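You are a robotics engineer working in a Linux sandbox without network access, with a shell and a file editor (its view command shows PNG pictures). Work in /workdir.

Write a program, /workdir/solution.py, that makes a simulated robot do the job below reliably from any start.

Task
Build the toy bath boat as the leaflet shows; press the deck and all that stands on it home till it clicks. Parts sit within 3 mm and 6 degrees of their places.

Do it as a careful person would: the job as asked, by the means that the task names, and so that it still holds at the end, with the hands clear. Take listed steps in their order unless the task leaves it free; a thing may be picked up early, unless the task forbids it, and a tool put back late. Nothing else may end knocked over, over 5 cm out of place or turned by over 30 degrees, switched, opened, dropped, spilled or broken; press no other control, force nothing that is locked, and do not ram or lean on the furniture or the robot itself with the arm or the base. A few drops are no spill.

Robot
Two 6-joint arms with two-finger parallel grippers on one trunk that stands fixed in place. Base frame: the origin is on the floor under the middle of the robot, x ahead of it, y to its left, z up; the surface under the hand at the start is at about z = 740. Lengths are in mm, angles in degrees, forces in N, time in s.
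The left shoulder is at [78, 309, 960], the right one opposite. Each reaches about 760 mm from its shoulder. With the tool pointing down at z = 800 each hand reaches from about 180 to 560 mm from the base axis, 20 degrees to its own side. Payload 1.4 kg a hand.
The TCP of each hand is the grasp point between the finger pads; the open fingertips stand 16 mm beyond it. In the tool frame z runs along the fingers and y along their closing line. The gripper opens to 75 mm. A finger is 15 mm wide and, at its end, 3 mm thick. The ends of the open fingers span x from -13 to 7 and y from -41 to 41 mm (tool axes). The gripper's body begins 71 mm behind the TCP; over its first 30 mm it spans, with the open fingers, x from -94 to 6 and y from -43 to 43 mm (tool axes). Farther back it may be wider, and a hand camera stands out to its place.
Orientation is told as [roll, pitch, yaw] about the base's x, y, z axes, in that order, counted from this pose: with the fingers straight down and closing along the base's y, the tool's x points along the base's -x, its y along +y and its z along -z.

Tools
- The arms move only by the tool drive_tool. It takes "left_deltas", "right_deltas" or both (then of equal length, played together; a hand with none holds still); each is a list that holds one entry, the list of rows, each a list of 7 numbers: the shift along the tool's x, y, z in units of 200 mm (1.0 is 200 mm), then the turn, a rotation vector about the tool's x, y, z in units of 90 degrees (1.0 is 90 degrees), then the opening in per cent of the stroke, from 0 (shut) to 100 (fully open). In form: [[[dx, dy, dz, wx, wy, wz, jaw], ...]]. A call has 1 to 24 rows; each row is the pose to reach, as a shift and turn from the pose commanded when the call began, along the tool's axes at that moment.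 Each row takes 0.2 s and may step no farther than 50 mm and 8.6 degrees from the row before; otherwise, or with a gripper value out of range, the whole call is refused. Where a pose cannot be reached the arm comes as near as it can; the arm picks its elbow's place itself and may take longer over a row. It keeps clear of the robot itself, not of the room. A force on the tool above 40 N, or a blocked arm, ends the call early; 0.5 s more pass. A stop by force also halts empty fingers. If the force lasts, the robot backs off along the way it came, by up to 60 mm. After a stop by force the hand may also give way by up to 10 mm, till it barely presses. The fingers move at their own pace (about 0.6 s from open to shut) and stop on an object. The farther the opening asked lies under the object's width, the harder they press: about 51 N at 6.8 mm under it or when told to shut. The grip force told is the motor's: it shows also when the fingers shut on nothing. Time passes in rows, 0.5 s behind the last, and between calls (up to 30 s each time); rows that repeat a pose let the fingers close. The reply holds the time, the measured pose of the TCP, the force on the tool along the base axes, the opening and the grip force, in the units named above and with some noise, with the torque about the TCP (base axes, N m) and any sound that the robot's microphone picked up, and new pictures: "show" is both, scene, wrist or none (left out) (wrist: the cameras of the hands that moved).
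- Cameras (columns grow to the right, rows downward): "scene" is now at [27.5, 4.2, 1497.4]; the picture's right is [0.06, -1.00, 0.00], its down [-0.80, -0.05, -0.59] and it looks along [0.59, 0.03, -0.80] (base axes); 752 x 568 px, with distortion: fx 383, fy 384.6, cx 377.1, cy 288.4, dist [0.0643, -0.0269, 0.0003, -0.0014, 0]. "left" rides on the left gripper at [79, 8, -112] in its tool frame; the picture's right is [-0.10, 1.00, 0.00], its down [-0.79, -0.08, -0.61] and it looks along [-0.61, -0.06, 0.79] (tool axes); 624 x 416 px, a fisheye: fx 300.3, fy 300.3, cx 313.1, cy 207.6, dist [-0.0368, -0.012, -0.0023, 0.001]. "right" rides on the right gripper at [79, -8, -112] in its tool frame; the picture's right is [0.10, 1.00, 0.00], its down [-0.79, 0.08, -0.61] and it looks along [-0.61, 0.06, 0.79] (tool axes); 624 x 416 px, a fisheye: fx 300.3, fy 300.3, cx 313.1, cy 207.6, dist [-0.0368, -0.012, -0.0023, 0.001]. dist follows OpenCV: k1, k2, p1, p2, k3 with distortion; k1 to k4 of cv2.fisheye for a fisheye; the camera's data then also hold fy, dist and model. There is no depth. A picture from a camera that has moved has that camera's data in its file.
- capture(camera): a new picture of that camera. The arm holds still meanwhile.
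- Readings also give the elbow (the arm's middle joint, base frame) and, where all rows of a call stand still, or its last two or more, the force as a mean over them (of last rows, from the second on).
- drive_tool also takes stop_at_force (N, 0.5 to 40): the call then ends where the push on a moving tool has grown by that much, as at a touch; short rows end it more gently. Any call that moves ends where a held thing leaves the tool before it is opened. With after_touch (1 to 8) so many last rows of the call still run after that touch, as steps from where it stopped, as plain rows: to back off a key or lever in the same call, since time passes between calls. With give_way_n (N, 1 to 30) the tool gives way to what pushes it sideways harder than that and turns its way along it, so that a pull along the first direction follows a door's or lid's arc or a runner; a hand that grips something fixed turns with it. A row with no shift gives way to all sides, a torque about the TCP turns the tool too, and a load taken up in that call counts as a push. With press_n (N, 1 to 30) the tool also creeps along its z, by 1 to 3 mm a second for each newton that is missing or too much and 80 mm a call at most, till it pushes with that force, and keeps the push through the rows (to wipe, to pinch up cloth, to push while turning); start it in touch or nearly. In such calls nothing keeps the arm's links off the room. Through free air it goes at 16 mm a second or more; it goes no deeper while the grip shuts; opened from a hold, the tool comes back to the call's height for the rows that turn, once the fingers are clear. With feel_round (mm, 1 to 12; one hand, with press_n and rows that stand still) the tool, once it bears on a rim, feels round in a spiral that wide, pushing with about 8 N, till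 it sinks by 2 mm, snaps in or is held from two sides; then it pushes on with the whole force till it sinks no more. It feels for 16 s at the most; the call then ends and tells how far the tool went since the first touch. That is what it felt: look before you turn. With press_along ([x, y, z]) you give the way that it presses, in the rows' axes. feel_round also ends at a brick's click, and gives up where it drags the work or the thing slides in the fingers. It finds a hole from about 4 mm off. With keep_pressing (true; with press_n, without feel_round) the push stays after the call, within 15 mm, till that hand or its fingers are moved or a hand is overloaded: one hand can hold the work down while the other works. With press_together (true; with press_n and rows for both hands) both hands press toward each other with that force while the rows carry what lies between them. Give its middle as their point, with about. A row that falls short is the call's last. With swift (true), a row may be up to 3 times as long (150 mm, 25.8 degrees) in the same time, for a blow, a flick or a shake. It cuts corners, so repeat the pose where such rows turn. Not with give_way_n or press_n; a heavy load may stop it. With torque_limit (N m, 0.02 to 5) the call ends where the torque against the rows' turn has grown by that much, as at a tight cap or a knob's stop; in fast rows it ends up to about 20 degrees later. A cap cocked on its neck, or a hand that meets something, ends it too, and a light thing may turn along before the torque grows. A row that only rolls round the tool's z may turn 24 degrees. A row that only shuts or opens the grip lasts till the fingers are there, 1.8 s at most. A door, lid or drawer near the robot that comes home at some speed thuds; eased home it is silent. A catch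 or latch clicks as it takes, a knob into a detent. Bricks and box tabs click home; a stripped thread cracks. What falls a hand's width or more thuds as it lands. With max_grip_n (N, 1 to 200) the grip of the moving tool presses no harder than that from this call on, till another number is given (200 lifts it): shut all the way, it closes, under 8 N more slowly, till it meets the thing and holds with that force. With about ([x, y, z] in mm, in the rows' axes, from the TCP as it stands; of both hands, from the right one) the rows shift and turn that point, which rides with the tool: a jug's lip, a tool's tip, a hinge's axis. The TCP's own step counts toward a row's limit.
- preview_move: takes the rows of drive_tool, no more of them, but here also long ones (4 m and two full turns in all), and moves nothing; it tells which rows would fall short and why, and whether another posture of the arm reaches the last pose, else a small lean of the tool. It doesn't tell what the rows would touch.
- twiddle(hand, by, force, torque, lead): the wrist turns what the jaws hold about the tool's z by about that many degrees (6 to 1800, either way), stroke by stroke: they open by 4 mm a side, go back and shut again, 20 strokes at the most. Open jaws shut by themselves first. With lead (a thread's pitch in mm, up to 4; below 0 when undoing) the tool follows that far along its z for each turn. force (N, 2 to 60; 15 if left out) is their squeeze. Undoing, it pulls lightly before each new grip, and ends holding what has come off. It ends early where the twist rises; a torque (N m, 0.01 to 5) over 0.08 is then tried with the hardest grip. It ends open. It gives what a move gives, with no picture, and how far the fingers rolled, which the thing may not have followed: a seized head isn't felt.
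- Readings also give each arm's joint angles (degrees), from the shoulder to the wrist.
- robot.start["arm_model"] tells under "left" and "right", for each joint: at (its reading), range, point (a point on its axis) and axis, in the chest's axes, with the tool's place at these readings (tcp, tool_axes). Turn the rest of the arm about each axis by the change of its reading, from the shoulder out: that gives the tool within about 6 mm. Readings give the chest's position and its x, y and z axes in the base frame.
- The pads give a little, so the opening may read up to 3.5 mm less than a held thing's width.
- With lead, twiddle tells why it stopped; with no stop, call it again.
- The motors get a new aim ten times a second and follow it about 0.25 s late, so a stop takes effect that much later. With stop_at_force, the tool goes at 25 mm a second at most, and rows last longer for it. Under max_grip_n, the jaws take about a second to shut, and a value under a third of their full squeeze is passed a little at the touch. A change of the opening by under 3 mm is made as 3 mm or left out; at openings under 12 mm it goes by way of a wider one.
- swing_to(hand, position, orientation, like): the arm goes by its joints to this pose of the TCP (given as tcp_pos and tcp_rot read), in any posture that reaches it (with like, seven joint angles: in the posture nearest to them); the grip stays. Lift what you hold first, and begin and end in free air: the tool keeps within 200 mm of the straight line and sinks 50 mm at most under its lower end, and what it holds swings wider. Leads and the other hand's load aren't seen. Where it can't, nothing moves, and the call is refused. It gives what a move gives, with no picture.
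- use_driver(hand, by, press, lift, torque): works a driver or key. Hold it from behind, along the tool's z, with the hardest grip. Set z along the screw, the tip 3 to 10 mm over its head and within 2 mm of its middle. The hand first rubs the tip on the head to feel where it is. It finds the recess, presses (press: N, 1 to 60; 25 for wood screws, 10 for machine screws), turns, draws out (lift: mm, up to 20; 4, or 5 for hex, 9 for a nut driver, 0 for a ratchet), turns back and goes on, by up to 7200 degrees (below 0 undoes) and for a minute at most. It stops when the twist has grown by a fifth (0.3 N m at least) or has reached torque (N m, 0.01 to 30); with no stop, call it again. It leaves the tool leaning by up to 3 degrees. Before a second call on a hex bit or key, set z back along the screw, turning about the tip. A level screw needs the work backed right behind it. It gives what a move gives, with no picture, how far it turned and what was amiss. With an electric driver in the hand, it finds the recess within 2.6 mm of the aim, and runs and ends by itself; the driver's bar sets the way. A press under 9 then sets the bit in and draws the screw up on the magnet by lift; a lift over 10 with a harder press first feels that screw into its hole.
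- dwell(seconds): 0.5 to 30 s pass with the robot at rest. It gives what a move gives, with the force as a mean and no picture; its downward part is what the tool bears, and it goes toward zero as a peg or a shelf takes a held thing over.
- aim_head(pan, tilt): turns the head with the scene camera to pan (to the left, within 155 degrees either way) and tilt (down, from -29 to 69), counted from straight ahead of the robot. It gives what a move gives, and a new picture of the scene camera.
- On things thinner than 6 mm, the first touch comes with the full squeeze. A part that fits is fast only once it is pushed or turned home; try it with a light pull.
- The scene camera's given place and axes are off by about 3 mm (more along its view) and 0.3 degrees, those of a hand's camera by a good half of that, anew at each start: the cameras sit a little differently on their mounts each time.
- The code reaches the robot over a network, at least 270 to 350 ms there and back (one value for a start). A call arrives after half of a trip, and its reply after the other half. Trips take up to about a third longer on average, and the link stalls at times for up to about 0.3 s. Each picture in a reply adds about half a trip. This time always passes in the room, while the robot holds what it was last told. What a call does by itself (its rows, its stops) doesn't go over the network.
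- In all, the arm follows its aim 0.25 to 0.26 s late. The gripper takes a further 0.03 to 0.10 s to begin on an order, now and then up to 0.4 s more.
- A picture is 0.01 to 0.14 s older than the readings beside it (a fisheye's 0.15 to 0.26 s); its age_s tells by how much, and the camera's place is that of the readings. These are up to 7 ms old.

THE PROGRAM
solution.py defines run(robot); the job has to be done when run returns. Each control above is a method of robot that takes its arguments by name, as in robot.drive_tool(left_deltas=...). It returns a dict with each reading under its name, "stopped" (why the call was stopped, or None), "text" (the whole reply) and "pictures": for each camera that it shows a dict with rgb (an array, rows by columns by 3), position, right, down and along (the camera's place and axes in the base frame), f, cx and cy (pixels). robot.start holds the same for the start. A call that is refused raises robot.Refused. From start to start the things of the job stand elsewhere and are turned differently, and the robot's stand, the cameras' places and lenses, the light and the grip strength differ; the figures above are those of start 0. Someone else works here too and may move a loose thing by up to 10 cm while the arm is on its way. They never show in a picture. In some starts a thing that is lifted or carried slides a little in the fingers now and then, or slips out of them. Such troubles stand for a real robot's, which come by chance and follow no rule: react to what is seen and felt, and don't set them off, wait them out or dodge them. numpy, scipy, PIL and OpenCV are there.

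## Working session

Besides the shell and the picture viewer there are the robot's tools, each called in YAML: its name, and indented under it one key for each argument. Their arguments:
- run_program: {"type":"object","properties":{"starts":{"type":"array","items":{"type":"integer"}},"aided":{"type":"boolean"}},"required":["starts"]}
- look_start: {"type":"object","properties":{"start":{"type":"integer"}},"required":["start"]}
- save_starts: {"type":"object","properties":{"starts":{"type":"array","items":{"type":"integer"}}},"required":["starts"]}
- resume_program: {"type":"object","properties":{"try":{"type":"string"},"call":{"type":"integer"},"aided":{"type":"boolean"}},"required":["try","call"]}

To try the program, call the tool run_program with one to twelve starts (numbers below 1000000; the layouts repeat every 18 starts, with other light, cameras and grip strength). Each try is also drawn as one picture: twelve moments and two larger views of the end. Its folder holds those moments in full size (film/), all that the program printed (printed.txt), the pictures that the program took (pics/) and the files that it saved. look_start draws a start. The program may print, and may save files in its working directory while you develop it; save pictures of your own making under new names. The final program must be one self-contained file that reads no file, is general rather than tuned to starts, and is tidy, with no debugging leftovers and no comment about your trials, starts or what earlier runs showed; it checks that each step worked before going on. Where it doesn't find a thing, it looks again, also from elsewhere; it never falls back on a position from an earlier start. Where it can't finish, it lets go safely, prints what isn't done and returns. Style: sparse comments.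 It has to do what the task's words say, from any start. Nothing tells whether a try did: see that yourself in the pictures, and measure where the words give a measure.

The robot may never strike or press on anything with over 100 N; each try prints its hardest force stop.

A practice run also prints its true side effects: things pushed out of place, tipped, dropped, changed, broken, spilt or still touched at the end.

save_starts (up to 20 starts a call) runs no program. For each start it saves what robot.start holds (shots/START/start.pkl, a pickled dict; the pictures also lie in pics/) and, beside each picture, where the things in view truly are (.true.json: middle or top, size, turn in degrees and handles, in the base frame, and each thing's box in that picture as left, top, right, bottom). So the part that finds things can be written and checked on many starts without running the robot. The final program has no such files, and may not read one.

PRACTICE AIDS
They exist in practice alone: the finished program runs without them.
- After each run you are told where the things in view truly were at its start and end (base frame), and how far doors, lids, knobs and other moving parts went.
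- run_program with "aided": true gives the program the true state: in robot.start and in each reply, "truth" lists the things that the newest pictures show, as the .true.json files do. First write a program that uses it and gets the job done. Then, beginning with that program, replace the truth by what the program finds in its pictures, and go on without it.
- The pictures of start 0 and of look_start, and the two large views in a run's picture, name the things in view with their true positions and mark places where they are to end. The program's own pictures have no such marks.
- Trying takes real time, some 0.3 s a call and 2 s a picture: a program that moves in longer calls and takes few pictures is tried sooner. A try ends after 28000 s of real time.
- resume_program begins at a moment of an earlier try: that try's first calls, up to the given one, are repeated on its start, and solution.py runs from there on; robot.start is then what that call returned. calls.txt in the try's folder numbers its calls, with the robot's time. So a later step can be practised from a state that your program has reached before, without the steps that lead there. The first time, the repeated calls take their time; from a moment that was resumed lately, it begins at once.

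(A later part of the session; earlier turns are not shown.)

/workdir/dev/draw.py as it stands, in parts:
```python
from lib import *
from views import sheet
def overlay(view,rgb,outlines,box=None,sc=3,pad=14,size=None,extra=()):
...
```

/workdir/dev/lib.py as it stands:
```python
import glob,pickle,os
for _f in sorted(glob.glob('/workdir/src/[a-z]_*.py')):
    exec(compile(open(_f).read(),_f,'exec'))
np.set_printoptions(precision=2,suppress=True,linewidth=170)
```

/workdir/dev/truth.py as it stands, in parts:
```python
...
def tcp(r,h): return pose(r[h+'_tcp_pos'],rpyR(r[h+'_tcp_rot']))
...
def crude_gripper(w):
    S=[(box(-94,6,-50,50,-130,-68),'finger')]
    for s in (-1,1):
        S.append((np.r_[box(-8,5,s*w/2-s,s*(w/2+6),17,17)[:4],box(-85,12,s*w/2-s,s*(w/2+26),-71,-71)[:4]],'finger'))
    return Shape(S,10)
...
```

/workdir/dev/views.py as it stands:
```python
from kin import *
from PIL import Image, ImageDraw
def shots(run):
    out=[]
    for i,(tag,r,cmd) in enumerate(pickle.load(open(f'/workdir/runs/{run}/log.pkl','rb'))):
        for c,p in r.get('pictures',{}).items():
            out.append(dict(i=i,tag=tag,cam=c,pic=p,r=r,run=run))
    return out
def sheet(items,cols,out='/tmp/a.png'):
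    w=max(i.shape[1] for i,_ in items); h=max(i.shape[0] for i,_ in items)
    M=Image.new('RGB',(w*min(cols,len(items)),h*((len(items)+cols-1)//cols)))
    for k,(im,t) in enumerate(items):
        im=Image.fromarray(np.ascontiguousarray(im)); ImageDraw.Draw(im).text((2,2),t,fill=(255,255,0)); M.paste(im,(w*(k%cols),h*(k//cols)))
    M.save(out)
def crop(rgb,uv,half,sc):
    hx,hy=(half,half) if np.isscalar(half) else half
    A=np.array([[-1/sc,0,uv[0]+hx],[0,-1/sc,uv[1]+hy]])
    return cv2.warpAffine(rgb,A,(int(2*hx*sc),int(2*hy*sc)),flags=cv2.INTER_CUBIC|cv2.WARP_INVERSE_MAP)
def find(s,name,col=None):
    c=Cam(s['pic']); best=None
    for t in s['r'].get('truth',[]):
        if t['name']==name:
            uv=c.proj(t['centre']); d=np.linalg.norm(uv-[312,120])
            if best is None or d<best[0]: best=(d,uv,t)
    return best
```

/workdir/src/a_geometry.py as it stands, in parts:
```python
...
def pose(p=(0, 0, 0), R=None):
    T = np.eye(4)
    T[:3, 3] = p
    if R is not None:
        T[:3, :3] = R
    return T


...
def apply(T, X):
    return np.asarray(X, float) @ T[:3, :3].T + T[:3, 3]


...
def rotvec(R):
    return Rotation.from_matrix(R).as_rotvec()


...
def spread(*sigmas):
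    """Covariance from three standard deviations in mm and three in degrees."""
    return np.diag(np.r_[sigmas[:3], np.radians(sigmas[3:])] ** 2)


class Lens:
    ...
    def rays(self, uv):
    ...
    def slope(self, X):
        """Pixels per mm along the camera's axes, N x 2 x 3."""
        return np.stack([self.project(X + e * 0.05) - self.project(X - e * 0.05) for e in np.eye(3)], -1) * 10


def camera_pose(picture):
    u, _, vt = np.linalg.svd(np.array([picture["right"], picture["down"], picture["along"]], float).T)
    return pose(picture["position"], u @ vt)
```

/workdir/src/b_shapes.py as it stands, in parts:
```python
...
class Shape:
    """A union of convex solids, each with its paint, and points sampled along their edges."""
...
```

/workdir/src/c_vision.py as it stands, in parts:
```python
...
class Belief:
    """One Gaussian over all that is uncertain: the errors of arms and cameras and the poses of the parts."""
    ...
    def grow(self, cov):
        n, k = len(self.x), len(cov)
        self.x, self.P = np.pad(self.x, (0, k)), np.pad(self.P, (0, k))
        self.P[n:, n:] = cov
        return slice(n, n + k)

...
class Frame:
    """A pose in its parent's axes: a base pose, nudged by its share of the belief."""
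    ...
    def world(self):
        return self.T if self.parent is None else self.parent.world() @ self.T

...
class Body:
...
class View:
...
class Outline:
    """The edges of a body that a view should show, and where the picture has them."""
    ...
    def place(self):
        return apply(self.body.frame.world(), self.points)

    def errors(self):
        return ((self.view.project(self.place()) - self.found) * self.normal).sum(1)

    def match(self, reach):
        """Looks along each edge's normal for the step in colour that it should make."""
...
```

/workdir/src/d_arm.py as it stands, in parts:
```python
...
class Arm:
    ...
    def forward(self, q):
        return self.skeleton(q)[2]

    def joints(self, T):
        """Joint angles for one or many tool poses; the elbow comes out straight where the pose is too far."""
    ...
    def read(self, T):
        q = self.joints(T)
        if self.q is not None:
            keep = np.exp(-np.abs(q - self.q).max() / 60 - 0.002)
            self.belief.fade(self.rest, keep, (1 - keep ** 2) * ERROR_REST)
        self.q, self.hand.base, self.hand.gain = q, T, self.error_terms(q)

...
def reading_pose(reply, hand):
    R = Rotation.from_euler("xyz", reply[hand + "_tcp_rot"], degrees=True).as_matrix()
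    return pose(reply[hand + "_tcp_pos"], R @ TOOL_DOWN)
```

```bash
cd /workdir && cat dev/t3.py dev/mv.py dev/ba.py solution.py; ls start0/pics shots/0 shots/0/pics runs/005_start1 | head -60
```

```text
from truth import *; from draw import *
import json,kin
from grip import gbuild,GD
d=json.load(open('dims.json')); SH={k:Shape(v) for k,v in build(d).items()}
ms=[]
for s in range(18):
    st=pickle.load(open(f'../shots/{s}/start.pkl','rb'))
    ms.append([gap(inv(reading_pose(st,h))@camera_pose(st['pictures'][h]),np.eye(4)) for h in HANDS])
print(np.mean(ms,0).round(4).tolist(),np.std(ms,0).round(4).tolist())
B=Belief(); A={h:Arm(h,B) for h in HANDS}
q=np.array([10,30,100,40,70,50.]); print([np.abs(A[h].joints(A[h].forward(q))-q).max() for h in HANDS],A['left'].forward(q)[:3,3],kin.fk('left',q)[0])
bodies=None; it=[]
for s in shots('005_start1'):
    if s['cam']=='scene': continue
    r=s['r']; 
    if bodies is None: bodies=[Body(SH[NAMES[t['name']]],Frame(truth_poses(t,SH[NAMES[t['name']]])[0])) for t in r['truth']]
    for h in HANDS: A[h].read(reading_pose(r,h))
    a=A[s['cam']]; a.mount.base=inv(a.hand.base)@camera_pose(s['pic'])
    v=View(s['pic'],a.mount,[Body(crude_gripper(r[h+'_grip_width']),A[h].hand) for h in HANDS])
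    x0=B.x.copy()
    ol=[o for o in (Outline(v,b,bodies) for b in bodies) if len(o.points)>=8]
    sh=[(o,*o.search(24,2.0)) for o in ol]
    B.slide([(o,x) for o,x,sc in sh if sc>.45],x0)
    ol,B.P=B.fit([(v,o.body) for o in ol],bodies,prior=x0)
    print(s['tag'],s['cam'],np.array([o.support() for o in ol]),np.sqrt(np.diag(a.hand.cov()))[:3])
    if s['tag']=='other':
        T=A['left'].hand.T; w=r['left_grip_width']; e=apply(inv(T),v.frame.world()[:3,3])
        if abs(e[1])>abs(e[0]):
            xx,zz=np.meshgrid(np.arange(110,-110,-1/4),np.arange(-150,25,1/4))
            uv=v.project(apply(T,np.stack([xx,np.full_like(xx,np.sign(e[1])*(w/2+3)),zz],-1))).astype(np.float32)
            im=cv2.remap((255*(s['pic']['rgb']/255)**.6).astype(np.uint8),uv,None,cv2.INTER_CUBIC)
            im[::40,::4]=(255,0,0); im[::4,::40]=(255,0,0); im[600,:]=(0,255,0); im[:,440]=(0,255,0); it.append((im,str(w)))
sheet([it[0],it[2]],2)
import sys; sys.path.insert(0,'/workdir/dev')
from kin import *
class Bot:
    def __init__(s,robot):
        s.r=robot; s.last=dict(robot.start); s.log=[('start',dict(robot.start),{})]
        s.cmd={h:s.pose(h) for h in ('left','right')}
        s.jaw={h:100 for h in ('left','right')}
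    def pose(s,h):
        return np.array(s.last[h+'_tcp_pos'],float), rpy2R(s.last[h+'_tcp_rot'])
    def note(s,r,tag=''):
        s.last.update(r); s.log.append((tag,dict(r),dict(s.cmd))); return r
    def go(s,h,p,R,jaw=None,show='none',step=40,hold=1,tag='go',**kw):
        p=np.array(p,float)
        if jaw is None: jaw=s.jaw[h]
        s.jaw[h]=jaw
        if not ok(h,p,R,0): print('UNREACHABLE',h,p,R2rpy(R),ik(h,p,R)); return None
        while True:
            p0,Q=s.cmd[h]
            d=Q.T@(p-p0); w=Rot.from_matrix(Q.T@R).as_rotvec(degrees=True)
            n=max(1,int(np.ceil(max(np.linalg.norm(d)/step,np.linalg.norm(w)/8))))
            m=min(n,24-hold)
            rows=[list(d*(i+1)/n/200)+list(w*(i+1)/n/90)+[jaw] for i in range(m)]
            rows+=[rows[-1]]*hold
            r=s.r.drive_tool(**{h+'_deltas':[[[float(x) for x in row] for row in rows]]},show=show if m==n else 'none',**kw)
            s.cmd[h]=(p0+Q@d*m/n,Q@Rot.from_rotvec(w*m/n,degrees=True).as_matrix())
            s.note(r,tag)
            if r['stopped'] or 'out of reach' in r['text']:
                print('stopped',r['stopped'],[l for l in r['text'].split('\n') if 'reach' in l]); s.cmd[h]=s.pose(h); return r
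            if m==n: return r
    def snap(s,c,tag='snap'):
        return s.note(s.r.capture(camera=c),tag)
    def save(s,name='log.pkl'):
        pickle.dump(s.log,open(name,'wb'))
from truth import *; from draw import *
import json,sys
FIX=('hw','hh','floor','ar')
def corners(d): return {k:np.concatenate([p for p,_ in v]) for k,v in build(d).items()}
def setup(S,SH,loc,G):
    B={}; V=[]
    for k,s in enumerate(S):
        if k not in loc: continue
        hand=Frame(tcp(s['r'],s['cam']),spread(10,10,10,5,5,5)); cam=Frame(inv(hand.T)@camera_pose(s['pic']),parent=hand); hand.T=loc[k]
        v=View(s['pic'],cam,[Body(G,hand)]); v.k=k; v.hand=hand; v.bodies=[]; v.s=s
        for t in s['r']['truth']:
            key=(s['run'],t['name'],tuple(t['centre'])); n=NAMES[t['name']]
            if key not in B:
                cov=spread(.4,.4,.01,.01,.01,.5) if n not in ('pennant','axle') else spread(2,2,1,3,3,1)
                B[key]=Body(SH[n],Frame(truth_poses(t,SH[n])[0],cov)); B[key].name=n
            v.bodies.append(B[key])
        V.append(v)
    return B,V
def ba(d,B,V,reaches,fix=FIX):
    names=[k for k in d if k not in fix]; d0=dict(d)
    for reach in reaches:
        SH={k:Shape(v) for k,v in build(d).items()}
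        for b in B.values(): b.shape=SH[b.name]
        c0=corners(d); dc={}
        for j,n in enumerate(names):
            c1=corners({**d,n:d[n]+.01})
            for k in c0:
                if np.abs(c1[k]-c0[k]).max()>1e-6: dc.setdefault(k,[]).append((j,(c1[k]-c0[k])*100))
        frames=[b.frame for b in B.values()]+[v.hand for v in V]; fi={id(f):i for i,f in enumerate(frames)}; N=6*len(frames)
        H=np.zeros((N+len(names),)*2); g=np.zeros(len(H)); tot=[];scale=.45*reach
        for v in V:
            v.ol=[]; eye=v.frame.world()
            for b in v.bodies:
                if np.linalg.norm(b.frame.T[:3,3]-eye[:3,3])>520: continue
                o=Outline(v,b,v.bodies)
                if len(o.points)<5: continue
                o.match(reach); v.ol.append(o)
                X=o.place(); L=apply(inv(eye),X); e=o.errors()
                pull=(v.lens.slope(L)*o.normal[:,:,None]).sum(1)@eye[:3,:3].T
                J=[np.c_[pull,np.cross(X-b.frame.T[:3,3],pull)],-np.c_[pull,np.cross(X-v.hand.T[:3,3],pull)]]
                cols=list(range(6*fi[id(b.frame)],6*fi[id(b.frame)]+6))+list(range(6*fi[id(v.hand)],6*fi[id(v.hand)]+6))
                en,al=b.shape.ends[o.index],b.shape.along[o.index]
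                for j,dv in dc.get(b.name,[]):
                    J.append((((dv[en[:,0]]*(1-al)+dv[en[:,1]]*al)@b.frame.T[:3,:3].T)*pull).sum(1)[:,None]); cols.append(N+j)
                J=np.hstack(J); w=o.weight/(1+(e/scale)**2)**2/max(.7,scale)**2
                H[np.ix_(cols,cols)]+=J.T@(J*w[:,None]); g[cols]+=J.T@(w*e); tot.append(np.abs(e[o.weight>.3]))
        for k,f in enumerate(frames):
            I=np.linalg.inv(f.cov); H[6*k:6*k+6,6*k:6*k+6]+=I; g[6*k:6*k+6]+=I@gap(f.T,f.prior)
        for j,n in enumerate(names): H[N+j,N+j]+=.3; g[N+j]+=.3*(d[n]-d0[n])
        st=-np.linalg.solve(H,g)*1.3
        for k,f in enumerate(frames): f.T=nudge(f.T,st[6*k:6*k+6])
        for j,n in enumerate(names): d[n]+=st[N+j]
        print(reach,np.median(np.concatenate(tot)),flush=True)
    C=np.linalg.inv(H); sd=np.sqrt(np.diag(C))
    for v in V: i=6*fi[id(v.hand)]; v.cov=C[i:i+6,i:i+6]
    print(' '.join(f'{n}={d[n]:.1f}({sd[N+j]:.1f})' for j,n in enumerate(names)))
    return d
if __name__=='__main__':
    d=dict(D)
    if os.path.exists('dims.json'): d.update(json.load(open('dims.json')))
    for a in sys.argv[2:]: k,x=a.split('='); d[k]=float(x)
    S=shots('004_start10')+shots('004_start16'); loc=pickle.load(open('/tmp/loc.pkl','rb'))
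    B,V=setup(S,{k:Shape(v) for k,v in build(d).items()},loc,crude_gripper(75))
    d=ba(d,B,V,eval(sys.argv[1]))
    json.dump(d,open('dims.json','w')); pickle.dump({v.k:v.hand.T for v in V},open('/tmp/loc.pkl','wb'))
    pickle.dump([(v.s['run'],v.s['cam'],v.s['r'][v.s['cam']+'_joint angles'],v.hand.prior,v.hand.T,v.cov,v.s['i']) for v in V],open('/tmp/err.pkl','wb'))
    VV={v.k:v for v in V}; it=[]
    for k,n in ((65,'hull'),(68,'hull'),(70,'deck'),(72,'deck'),(78,'deck'),(22,'cabin'),(102,'axle'),(61,'wheelhouse'),(37,'pennant')):
        v=VV[k]; it.append((overlay(v,v.s['pic']['rgb'],[o for o in v.ol if o.body.name==n],size=(620,330),pad=6),str(k)))
    sheet(it,3)
import sys,os; sys.path.insert(0,'/workdir/dev')
from mv import *
DB=np.array([.2,.4,.45,.35,.2,.2])
def run(robot):
    b=Bot(robot); h='left'; R=rpy2R([0,0,40]); p=np.array([370,100,830.])
    b.note(robot.swing_to(hand=h,position=list(p),orientation=[0,0,40])); b.cmd[h]=(p,R); print(b.last['time_s'],b.pose(h)[0]-p)
    def play(qs):
        p0,Q=b.cmd[h]; rows=[]
        for q in qs:
            P,M=fk(h,q); rows.append([float(x) for x in list(Q.T@(P-p0)/200)+list(Rot.from_matrix(Q.T@M).as_rotvec(degrees=True)/90)+[100]])
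        r=robot.drive_tool(left_deltas=[rows],show='none'); b.cmd[h]=(P,M); b.note(r)
    rng=np.random.default_rng(0)
    pats={'p2a2':[2*(-1)**i*(1-i/12) for i in range(13)],'p4a2':[2*(-1)**(i//2)*(1-(i//2)/8) for i in range(17)],
          'p2a1':[1.2*(-1)**i*(1-i/12) for i in range(13)],'p2a2long':[2*(-1)**i*(1-i/22) for i in range(23)],'p2a2short':[2*(-1)**i*(1-i/6) for i in range(7)]}
    pats={**{k:(v,[1,1,1,1,1,1]) for k,v in pats.items() if k!='p2a2'},**{k+'s':(v,[1,1,-1,1,-1,1]) for k,v in pats.items()}}
    for name,(pat,sg) in pats.items():
        E=[];Eq=[]
        for k in range(8):
            t=p+rng.uniform(-6,6,3); q=ik(h,t,R)
            play([q]+[q+DB*a*np.array(sg) for a in pat])
            E.append(b.pose(h)[0]-t); Eq.append(ik(h,*b.pose(h))-q)
        print(name.ljust(10),'mean',np.mean(E,0),'sd',np.std(E,0),'q',np.mean(Eq,0),np.std(Eq,0))
    for gain in (0.5,0.9):
        E=[]
        for k in range(8):
            t=p+rng.uniform(-6,6,3); q=ik(h,t,R); c=q.copy(); e=[]
            for it in range(6):
                play([c]); c=c+gain*(q-ik(h,*b.pose(h))); e.append(np.linalg.norm(b.pose(h)[0]-t))
            E.append(e)
        print('int',gain,np.mean(E,0),np.max(E,0))
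    b.save()
runs/005_start1:
calls.txt
film
film.png
log.pkl
pics
printed.txt
solution.py

shots/0:
pics
start.pkl

shots/0/pics:
000_left.json
000_left.png
000_left.true.json
000_right.json
000_right.png
000_right.true.json
000_scene.json
000_scene.png
000_scene.true.json

start0/pics:
000_left.json
000_left.png
000_right.json
000_right.png
000_scene.json
000_scene.png
```

View /workdir/start0/pics/000_scene.png

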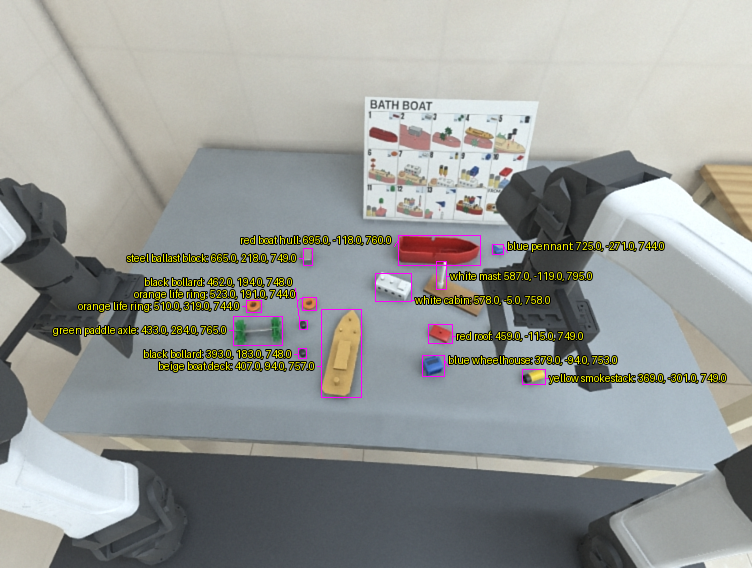

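View /workdir/start0/pics/000_right.png

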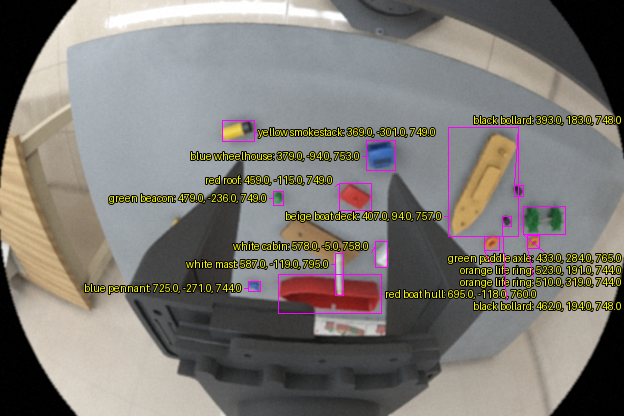

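```bash
cd /workdir/dev && cat > t4.py <<'E'
from truth import *; from draw import *
S=[s for s in shots('005_start1') if s['tag'] in('own','other')]
print([(s['tag'],s['r']['left_grip_width']) for s in S])
own=[s for s in S if s['tag']=='own']
it=[]
for s in (own[0],own[1],own[-1]):
    im=(255*(s['pic']['rgb']/255)**.55).astype(np.uint8)
    it.append((crop(im,(313,250),(200,130),2.3),str(s['r']['left_grip_width'])))
st=pickle.load(open('../shots/3/start.pkl','rb'))
it.append((crop((255*(st['pictures']['left']['rgb']/255)**.55).astype(np.uint8),(313,250),(200,130),2.3),'s3'))
sheet(it,2)
E
python t4.py
```

```text
[('own', 74.9), ('other', 74.9), ('own', 22.8), ('other', 22.8), ('own', 0.0), ('other', 0.0), ('own', 74.9), ('other', 74.9), ('own', 74.9), ('other', 74.9), ('own', 22.4), ('other', 22.4)]Traceback (most recent call last):
  File "/workdir/dev/t4.py", line 8, in <module>
    it.append((crop(im,(313,250),(200,130),2.3),str(s['r']['left_grip_width'])))
               ^^^^
NameError: name 'crop' is not defined
```

View /tmp/a.png

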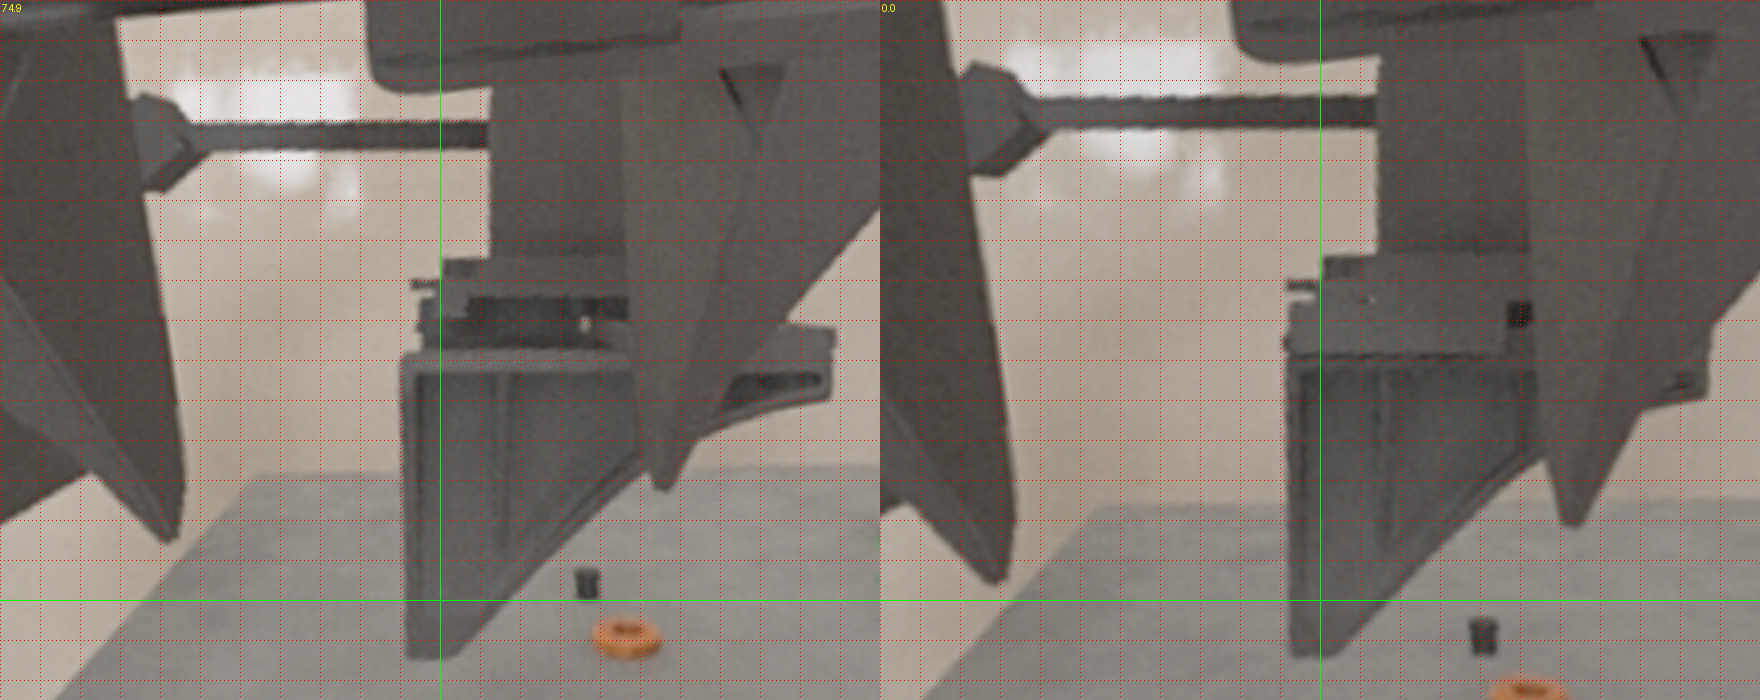

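```bash
cd /workdir/dev && sed -i 's/^from views import sheet$/from views import sheet,crop/' draw.py && python t4.py
```

```text
[('own', 74.9), ('other', 74.9), ('own', 22.8), ('other', 22.8), ('own', 0.0), ('other', 0.0), ('own', 74.9), ('other', 74.9), ('own', 74.9), ('other', 74.9), ('own', 22.4), ('other', 22.4)]
```

View /tmp/a.png

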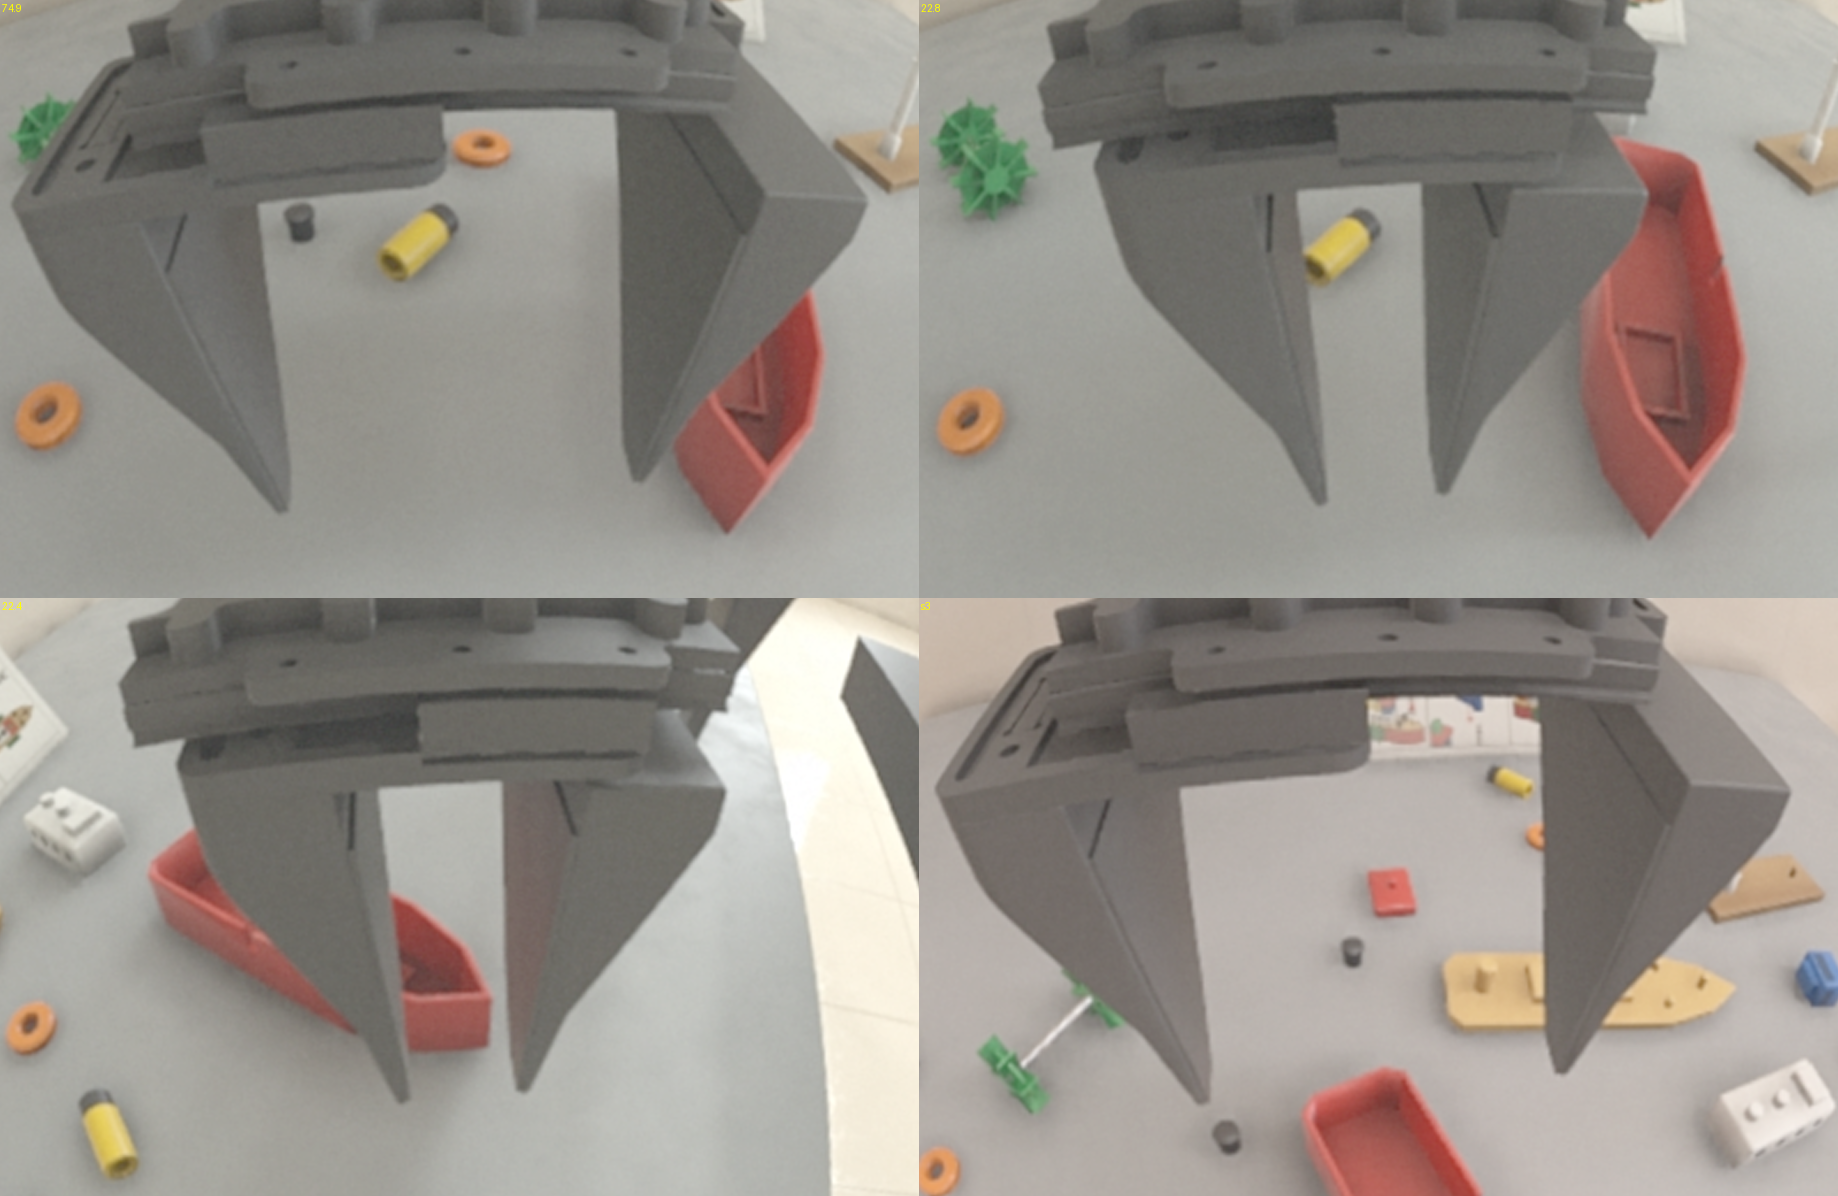

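```bash
cd /workdir/dev && cat > t5.py <<'E'
from truth import *; from draw import *
own=[s for s in shots('005_start1') if s['tag']=='own']
def ray(s,p):
    uv=np.array([513-p[0]/2.3,380-p[1]/2.3]); M=inv(tcp(s['r'],'left'))@camera_pose(s['pic'])
    return M[:3,3],M[:3,:3]@Lens(s['pic']).rays(uv)
for n,sg,a,b in [('tipL',1,(283,512),(402,503)),('k1L',1,(220,445),(359,430)),('k2L',1,(65,305),(211,270)),('baseL',1,(15,205),(177,168)),('backL',1,(258,204),(378,190)),
  ('tipR',-1,(640,482),(524,493)),('k2R',-1,(853,238),(718,225)),('baseR',-1,(865,200),(727,190)),('inR',-1,(765,195),(591,190)),('in2R',-1,(745,235),(578,237))]:
    A=np.zeros((3,3));g=np.zeros(3)
    for s,p in ((own[0],a),(own[1],b)):
        o,d=ray(s,p); o=o-[0,sg*s['r']['left_grip_width']/2,0]; P=np.eye(3)-np.outer(d,d); A+=P; g+=P@o
    print(n,np.linalg.solve(A,g))
for n,p,ax,val in [('barL',(215,210),0,9),('barR',(440,180),0,9),('barRtop',(442,108),0,9),('bodyb1',(445,113),0,-94),('bodyb2',(614,110),0,-94),('backR',(616,110),1,-37.5),('backR2',(626,455),1,-37.5),('backL',(258,204),1,37.5),('backL2',(290,495),1,37.5),('bodyR',(737,100),0,6),('bodyL',(130,25),0,0)]:
    o,d=ray(own[0],p); print(n,o+d*(val-o[ax])/d[ax])
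E
python t5.py
```

```text
tipL [ 6.1   2.71 19.13]
k1L [  7.39   8.43 -10.5 ]
k2L [  2.6   26.89 -46.24]
baseL [  3.72  26.71 -66.64]
backL [-43.88   2.92 -26.49]
tipR [ 8.67 -0.47 14.61]
k2R [  6.71 -25.08 -52.98]
baseR [  6.1  -25.07 -59.71]
inR [  8.68  -3.86 -61.33]
in2R [  8.14  -3.16 -53.23]
barL [  9.    32.28 -62.8 ]
barR [  9.     3.84 -64.01]
barRtop [  9.     3.44 -74.18]
bodyb1 [-94.    -4.35 -17.37]
bodyb2 [-94.   -53.52 -17.57]
backR [-47.76 -37.5  -42.72]
backR2 [ -0.38 -37.5   17.88]
backL [-32.75  37.5  -33.82]
backL2 [ 5.06 37.5  14.08]
bodyR [  6.   -34.57 -74.45]
bodyL [  0.    40.43 -87.08]
```

```bash
cd /workdir/dev && cat > grip.py <<'E'
from truth import *; from draw import *
import json,sys
GD=dict(z0=16,a0=-6,b0=7,t0=3,z1=-10,a1=-28,b1=7,t1=8.3,z2=-52,a2=-66,b2=7,t2=25,z3=-62,j0=0,j1=0,j2=0,bar=34,barz=-63,barx=8)
def gbuild(d,w):
    g=type('G',(),d); S=[]
    for s in (-1,1):
        def sec(z,a,b,t,j): return np.array([(a,s*(w/2+j),z),(b,s*(w/2),z),(b,s*(w/2+t),z),(a,s*(w/2+j+3),z)])
        A=sec(g.z0,g.a0,g.b0,g.t0,g.j0);B=sec(g.z1,g.a1,g.b1,g.t1,g.j1);C=sec(g.z2,g.a2,g.b2,g.t2,g.j2);E=sec(g.z3,g.a2,g.b2,g.t2,g.j2)
        S+=[(np.r_[A,B],'finger'),(np.r_[B,C,E],'finger')]
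    S.append((box(-10,g.barx,w/2-g.bar,w/2+20,-74,g.barz),'finger'))
    return S
BODY=Shape([(box(-94,6,-43,43,-130,-70),'finger')],10)
def corners(d,w): return np.concatenate([p for p,_ in gbuild(d,w)])
if __name__=='__main__':
  d=dict(GD); B=Belief(); V=[]; mounts={}; hand=Frame(np.eye(4))
  def add(key,pic,r,h):
    M=inv(tcp(r,h))@camera_pose(pic)
    if key not in mounts: mounts[key]=Frame(M,hand,B,B.grow(spread(1.3,1.3,1.6,.2,.2,.2)))
    v=View(pic,Frame(camera_pose(pic)),[Body(crude_gripper(r[h+'_grip_width']),Frame(tcp(r,h)))]); v.frame=mounts[key]; v.blockers=[Body(BODY,hand)]; v.w=r[h+'_grip_width']; v.rgb=pic['rgb']; v.key=key; V.append(v)
  for s in range(18):
    st=pickle.load(open(f'../shots/{s}/start.pkl','rb'))
    for h in HANDS: add((s,h),st['pictures'][h],st,h)
  for s in shots('005_start1'):
    if s['tag']=='own':
        for k in range(1 if s['r']['left_grip_width']>70 else 3): add((1,'left'),s['pic'],s['r'],'left')
  names=[k for k in d if k not in ('z3',)]; frames=list(mounts.values()); N=6*len(frames)
  for reach in (10,8,6,4,3,2,2,2,2):
    H=np.zeros((N+len(names),)*2); g=np.zeros(len(H)); tot=[]; scale=.45*reach; SH={}
    for v in V:
        if v.w not in SH: SH[v.w]=(Shape(gbuild(d,v.w)),[(corners({**d,n:d[n]+.01},v.w)-corners(d,v.w))*100 for n in names])
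        sh,dc=SH[v.w]; b=Body(sh,hand); o=Outline(v,b).match(reach); o.weight*=o.outer!=FINGER; v.o=o
        X=o.place(); eye=v.frame.world(); L=apply(inv(eye),X); e=o.errors()
        pull=(v.lens.slope(L)*o.normal[:,:,None]).sum(1)@eye[:3,:3].T
        k=frames.index(v.frame); en,al=sh.ends[o.index],sh.along[o.index]
        J=np.hstack([-np.c_[pull,np.cross(X-eye[:3,3],pull)]]+[((dv[en[:,0]]*(1-al)+dv[en[:,1]]*al)*pull).sum(1)[:,None] for dv in dc])
        cols=list(range(6*k,6*k+6))+list(range(N,len(H))); w=o.weight/(1+(e/scale)**2)**2/max(.7,scale)**2
        H[np.ix_(cols,cols)]+=J.T@(J*w[:,None]); g[cols]+=J.T@(w*e); tot.append(np.abs(e[o.weight>.3]))
    I=np.linalg.inv(B.P); H[:N,:N]+=I; g[:N]+=I@B.x
    for j,n in enumerate(names): H[N+j,N+j]+=.2; g[N+j]+=.2*(d[n]-GD[n])
    st=-np.linalg.solve(H,g); B.x=B.x+st[:N]
    for j,n in enumerate(names): d[n]+=st[N+j]
    print(reach,np.median(np.concatenate(tot)))
  sd=np.sqrt(np.diag(np.linalg.inv(H)))
  print(' '.join(f'{n}={d[n]:.1f}({sd[N+j]:.1f})' for j,n in enumerate(names))); json.dump(d,open('grip.json','w'))
  x=B.x.reshape(-1,6)*[1,1,1,57,57,57]; print(x[::2].mean(0),x[1::2].mean(0),x.std(0),sd[:6]*[1,1,1,57,57,57])
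  sheet([(overlay(v,(255*(v.rgb/255)**.6).astype(np.uint8),[v.o],box=(113,130,513,370),size=(800,480)),str(v.key)) for v in (V[0],V[7],V[37],V[40])],2)
E
time python grip.py
```

```text
10 2.406381977822093
8 0.7710187453919759
6 0.42126803969902893
4 0.3200567634514384
3 0.2545022382578087
2 0.18410778267715838
2 0.14194981310738497
2 0.12454908621649585
2 0.12138880233030608
z0=14.5(0.1) a0=-6.0(0.3) b0=6.6(0.2) t0=2.8(0.1) z1=-11.8(0.2) a1=-28.0(0.3) b1=6.5(0.2) t1=7.5(0.1) z2=-54.2(0.1) a2=-69.0(1.0) b2=6.2(0.2) t2=25.5(0.1) j0=0.1(0.1) j1=0.7(0.1) j2=4.2(0.2) bar=34.7(0.1) barz=-66.9(0.2) barx=10.6(0.3)
[ 0.34 -0.14 -1.09 -0.02 -0.04  0.01] [ 0.62  0.06  0.11 -0.09  0.03 -0.02] [1.52 0.96 1.54 0.09 0.09 0.1 ] [0.24 0.27 0.15 0.07 0.11 0.1 ]
real	0m5.339s
user	0m5.686s
sys	0m0.268s
```

View /tmp/a.png

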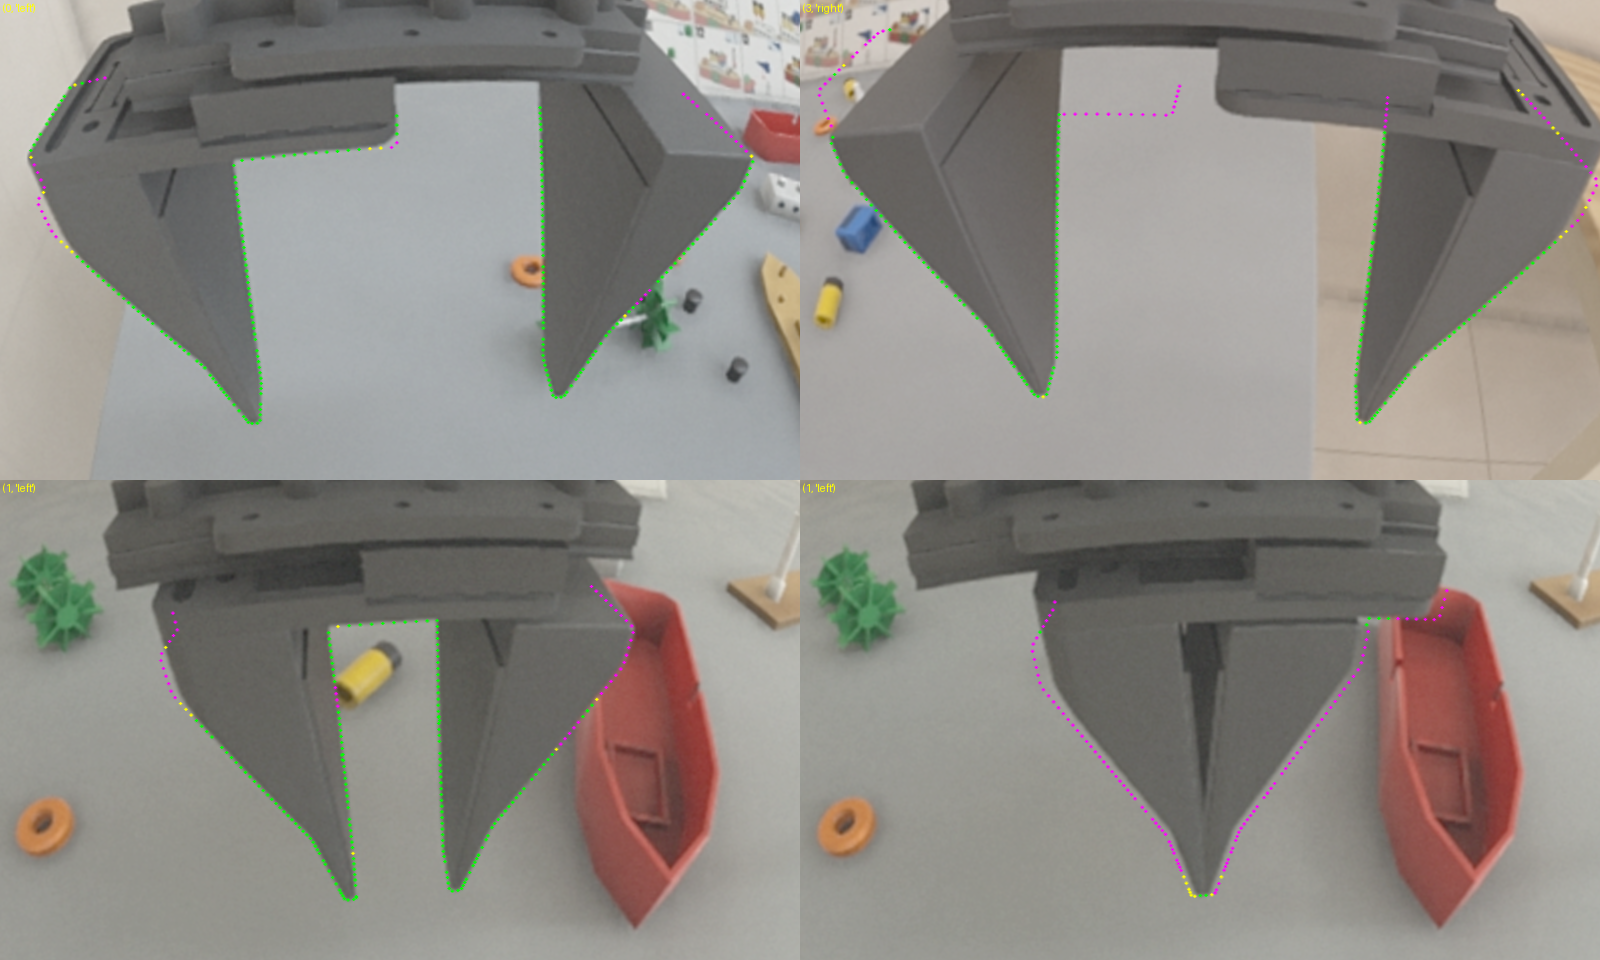

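```bash
cd /workdir/dev && python - <<'E'
s=open('grip.py').read()
s=s.replace("def gbuild(d,w):","def gbuild(d,w,side=1):").replace("    return S\n","    return [(p*[1,side,1],c) for p,c in S]\n")
s=s.replace("def corners(d,w): return np.concatenate([p for p,_ in gbuild(d,w)])","def corners(d,w): return np.concatenate([p for p,_ in gbuild(d,*w)])")
s=s.replace("v.w=r[h+'_grip_width'];","v.w=(r[h+'_grip_width'],1 if h=='left' else -1);").replace("Shape(gbuild(d,v.w))","Shape(gbuild(d,*v.w))")
s=s.replace("if s['tag']=='own':","if s['tag']=='own' and s['r']['left_grip_width']>5:")
s=s.replace("z0=16,a0=-6,b0=7,t0=3,z1=-10,a1=-28,b1=7,t1=8.3,z2=-52,a2=-66,b2=7,t2=25,z3=-62,j0=0,j1=0,j2=0,bar=34,barz=-63,barx=8","z0=15,a0=-6,b0=7,t0=3,z1=-11.5,a1=-28,b1=7,t1=7.6,z2=-50,a2=-66,b2=7,t2=23.5,z3=-62,t3=26,j0=0,j1=0.7,j2=4,bar=34.7,barz=-66,barx=10")
s=s.replace("E=sec(g.z3,g.a2,g.b2,g.t2,g.j2)","E=sec(g.z3,g.a2,g.b2,g.t3,g.j2)").replace("for reach in (10,8,6,4,3,2,2,2,2)","for reach in (8,6,4,3,3,3,2,2,2,2,2,2,2,2)").replace("V[40]","V[-1]")
open('grip.py','w').write(s)
E
python grip.py | tail -3
```

```text
2 0.13162708391223393
z0=14.3(0.1) a0=-6.7(0.3) b0=5.9(0.2) t0=2.8(0.1) z1=-12.0(0.2) a1=-28.5(0.3) b1=5.7(0.2) t1=7.6(0.1) z2=-47.8(0.3) a2=-66.1(1.0) b2=5.3(0.2) t2=23.0(0.2) t3=26.8(0.1) j0=0.1(0.1) j1=0.6(0.1) j2=4.3(0.2) bar=34.6(0.0) barz=-67.5(0.0) barx=10.7(0.2)
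[-0.43 -0.12 -1.22  0.   -0.03 -0.  ] [ 0.03  0.01 -0.17 -0.11 -0.02 -0.02] [1.49 0.88 1.54 0.11 0.1  0.11] [0.23 0.28 0.14 0.08 0.11 0.1 ]
```

View /tmp/a.png

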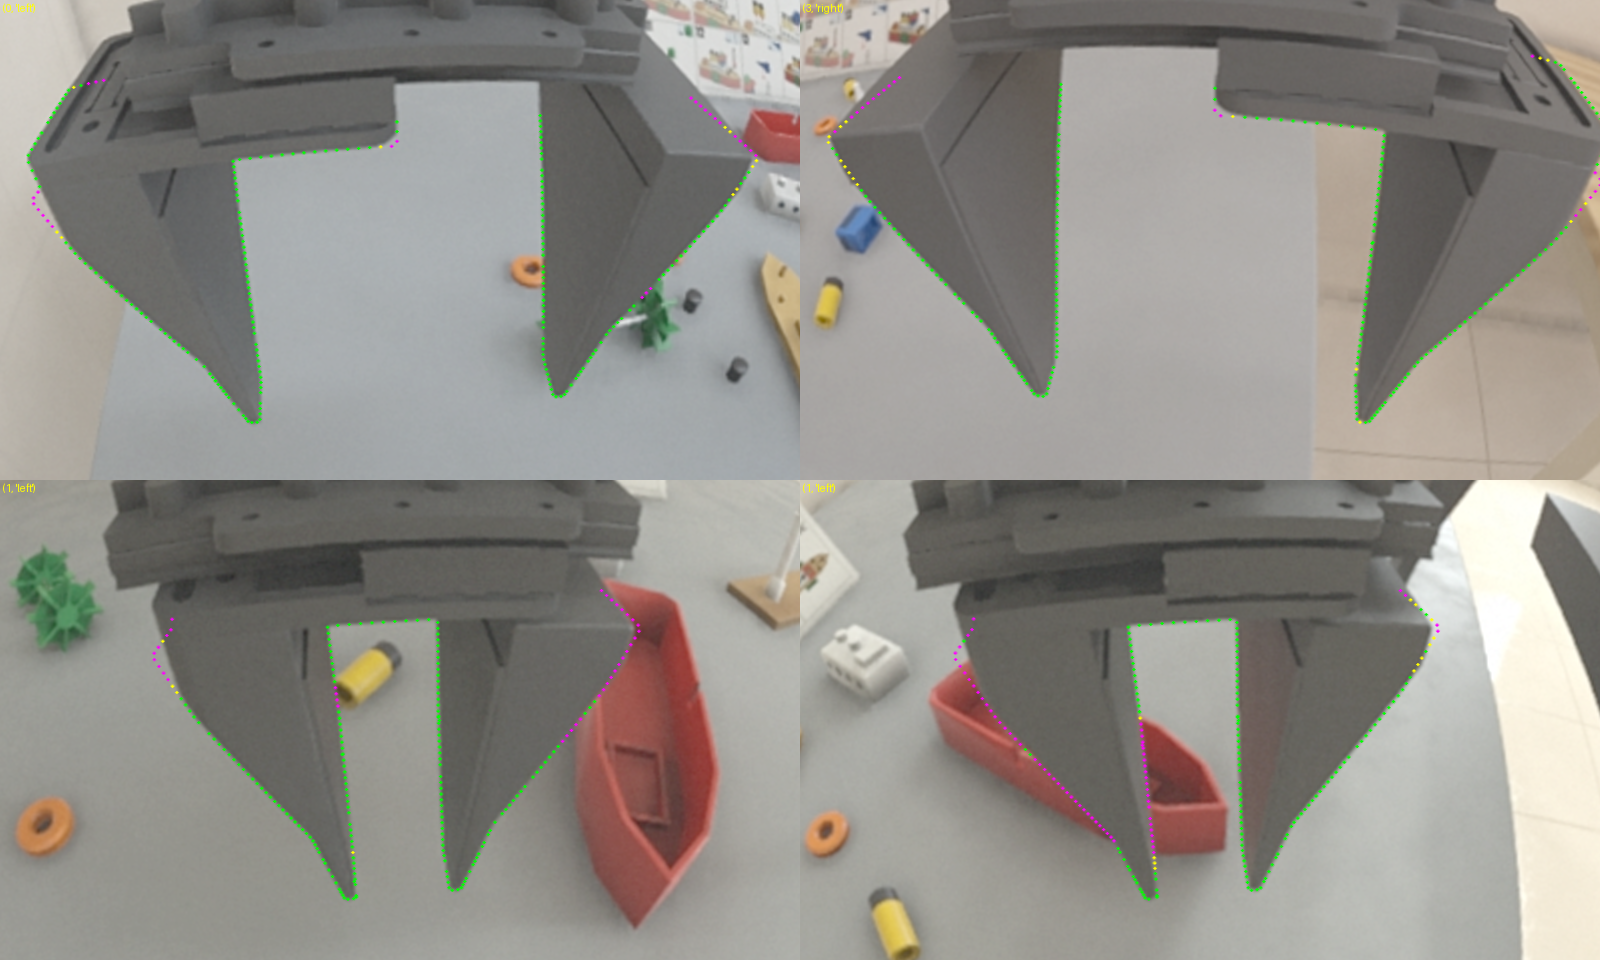

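```bash
cd /workdir
cat > solution.py <<'E'
import sys,os; sys.path.insert(0,'/workdir/dev')
from lib import *
def run(robot):
    log=[]; rng=np.random.default_rng(0)
    A={h:Arm(h,Belief()) for h in HANDS}
    for h,p,yaw in (('left',[370,130,850.],0),('right',[520,-330,830.],0)):
        a=A[h]; T=pose(p,rot('z',yaw)@TOOL_DOWN)
        r=robot.swing_to(hand=h,position=p,orientation=[0,0,yaw]); c=a.joints(T); c0=c.copy()
        def play(qs,tag):
            nonlocal c
            I=inv(a.forward(c)); rows=[]
            for q in qs:
                D=I@a.forward(q); rows.append([float(x) for x in [*D[:3,3]/200,*np.degrees(rotvec(D[:3,:3]))/90,100]])
            r=robot.drive_tool(**{h+'_deltas':[rows]},show='none'); c=qs[-1].copy()
            log.append((h,tag,r['time_s'],c-c0,a.joints(reading_pose(r,h))-c0,np.array(r[h+'_ft_force'])))
        for k in list(range(0,10))+list(range(10,-10,-1))+list(range(-10,1)): play([c0+k*.15*np.array([1,1,-1,1,1,1])],'ramp')
        for k in range(4): play([c],'hold')
        for k in range(25): play([c0+rng.uniform(-1.2,1.2,6)],'rand')
        for k in range(15):
            t=c0+rng.uniform(-1.5,1.5,6); play([c+(t-c)*i/4 for i in range(1,5)],'slow')
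    pickle.dump(log,open('log.pkl','wb'))
E
```

```text
(no output)
```

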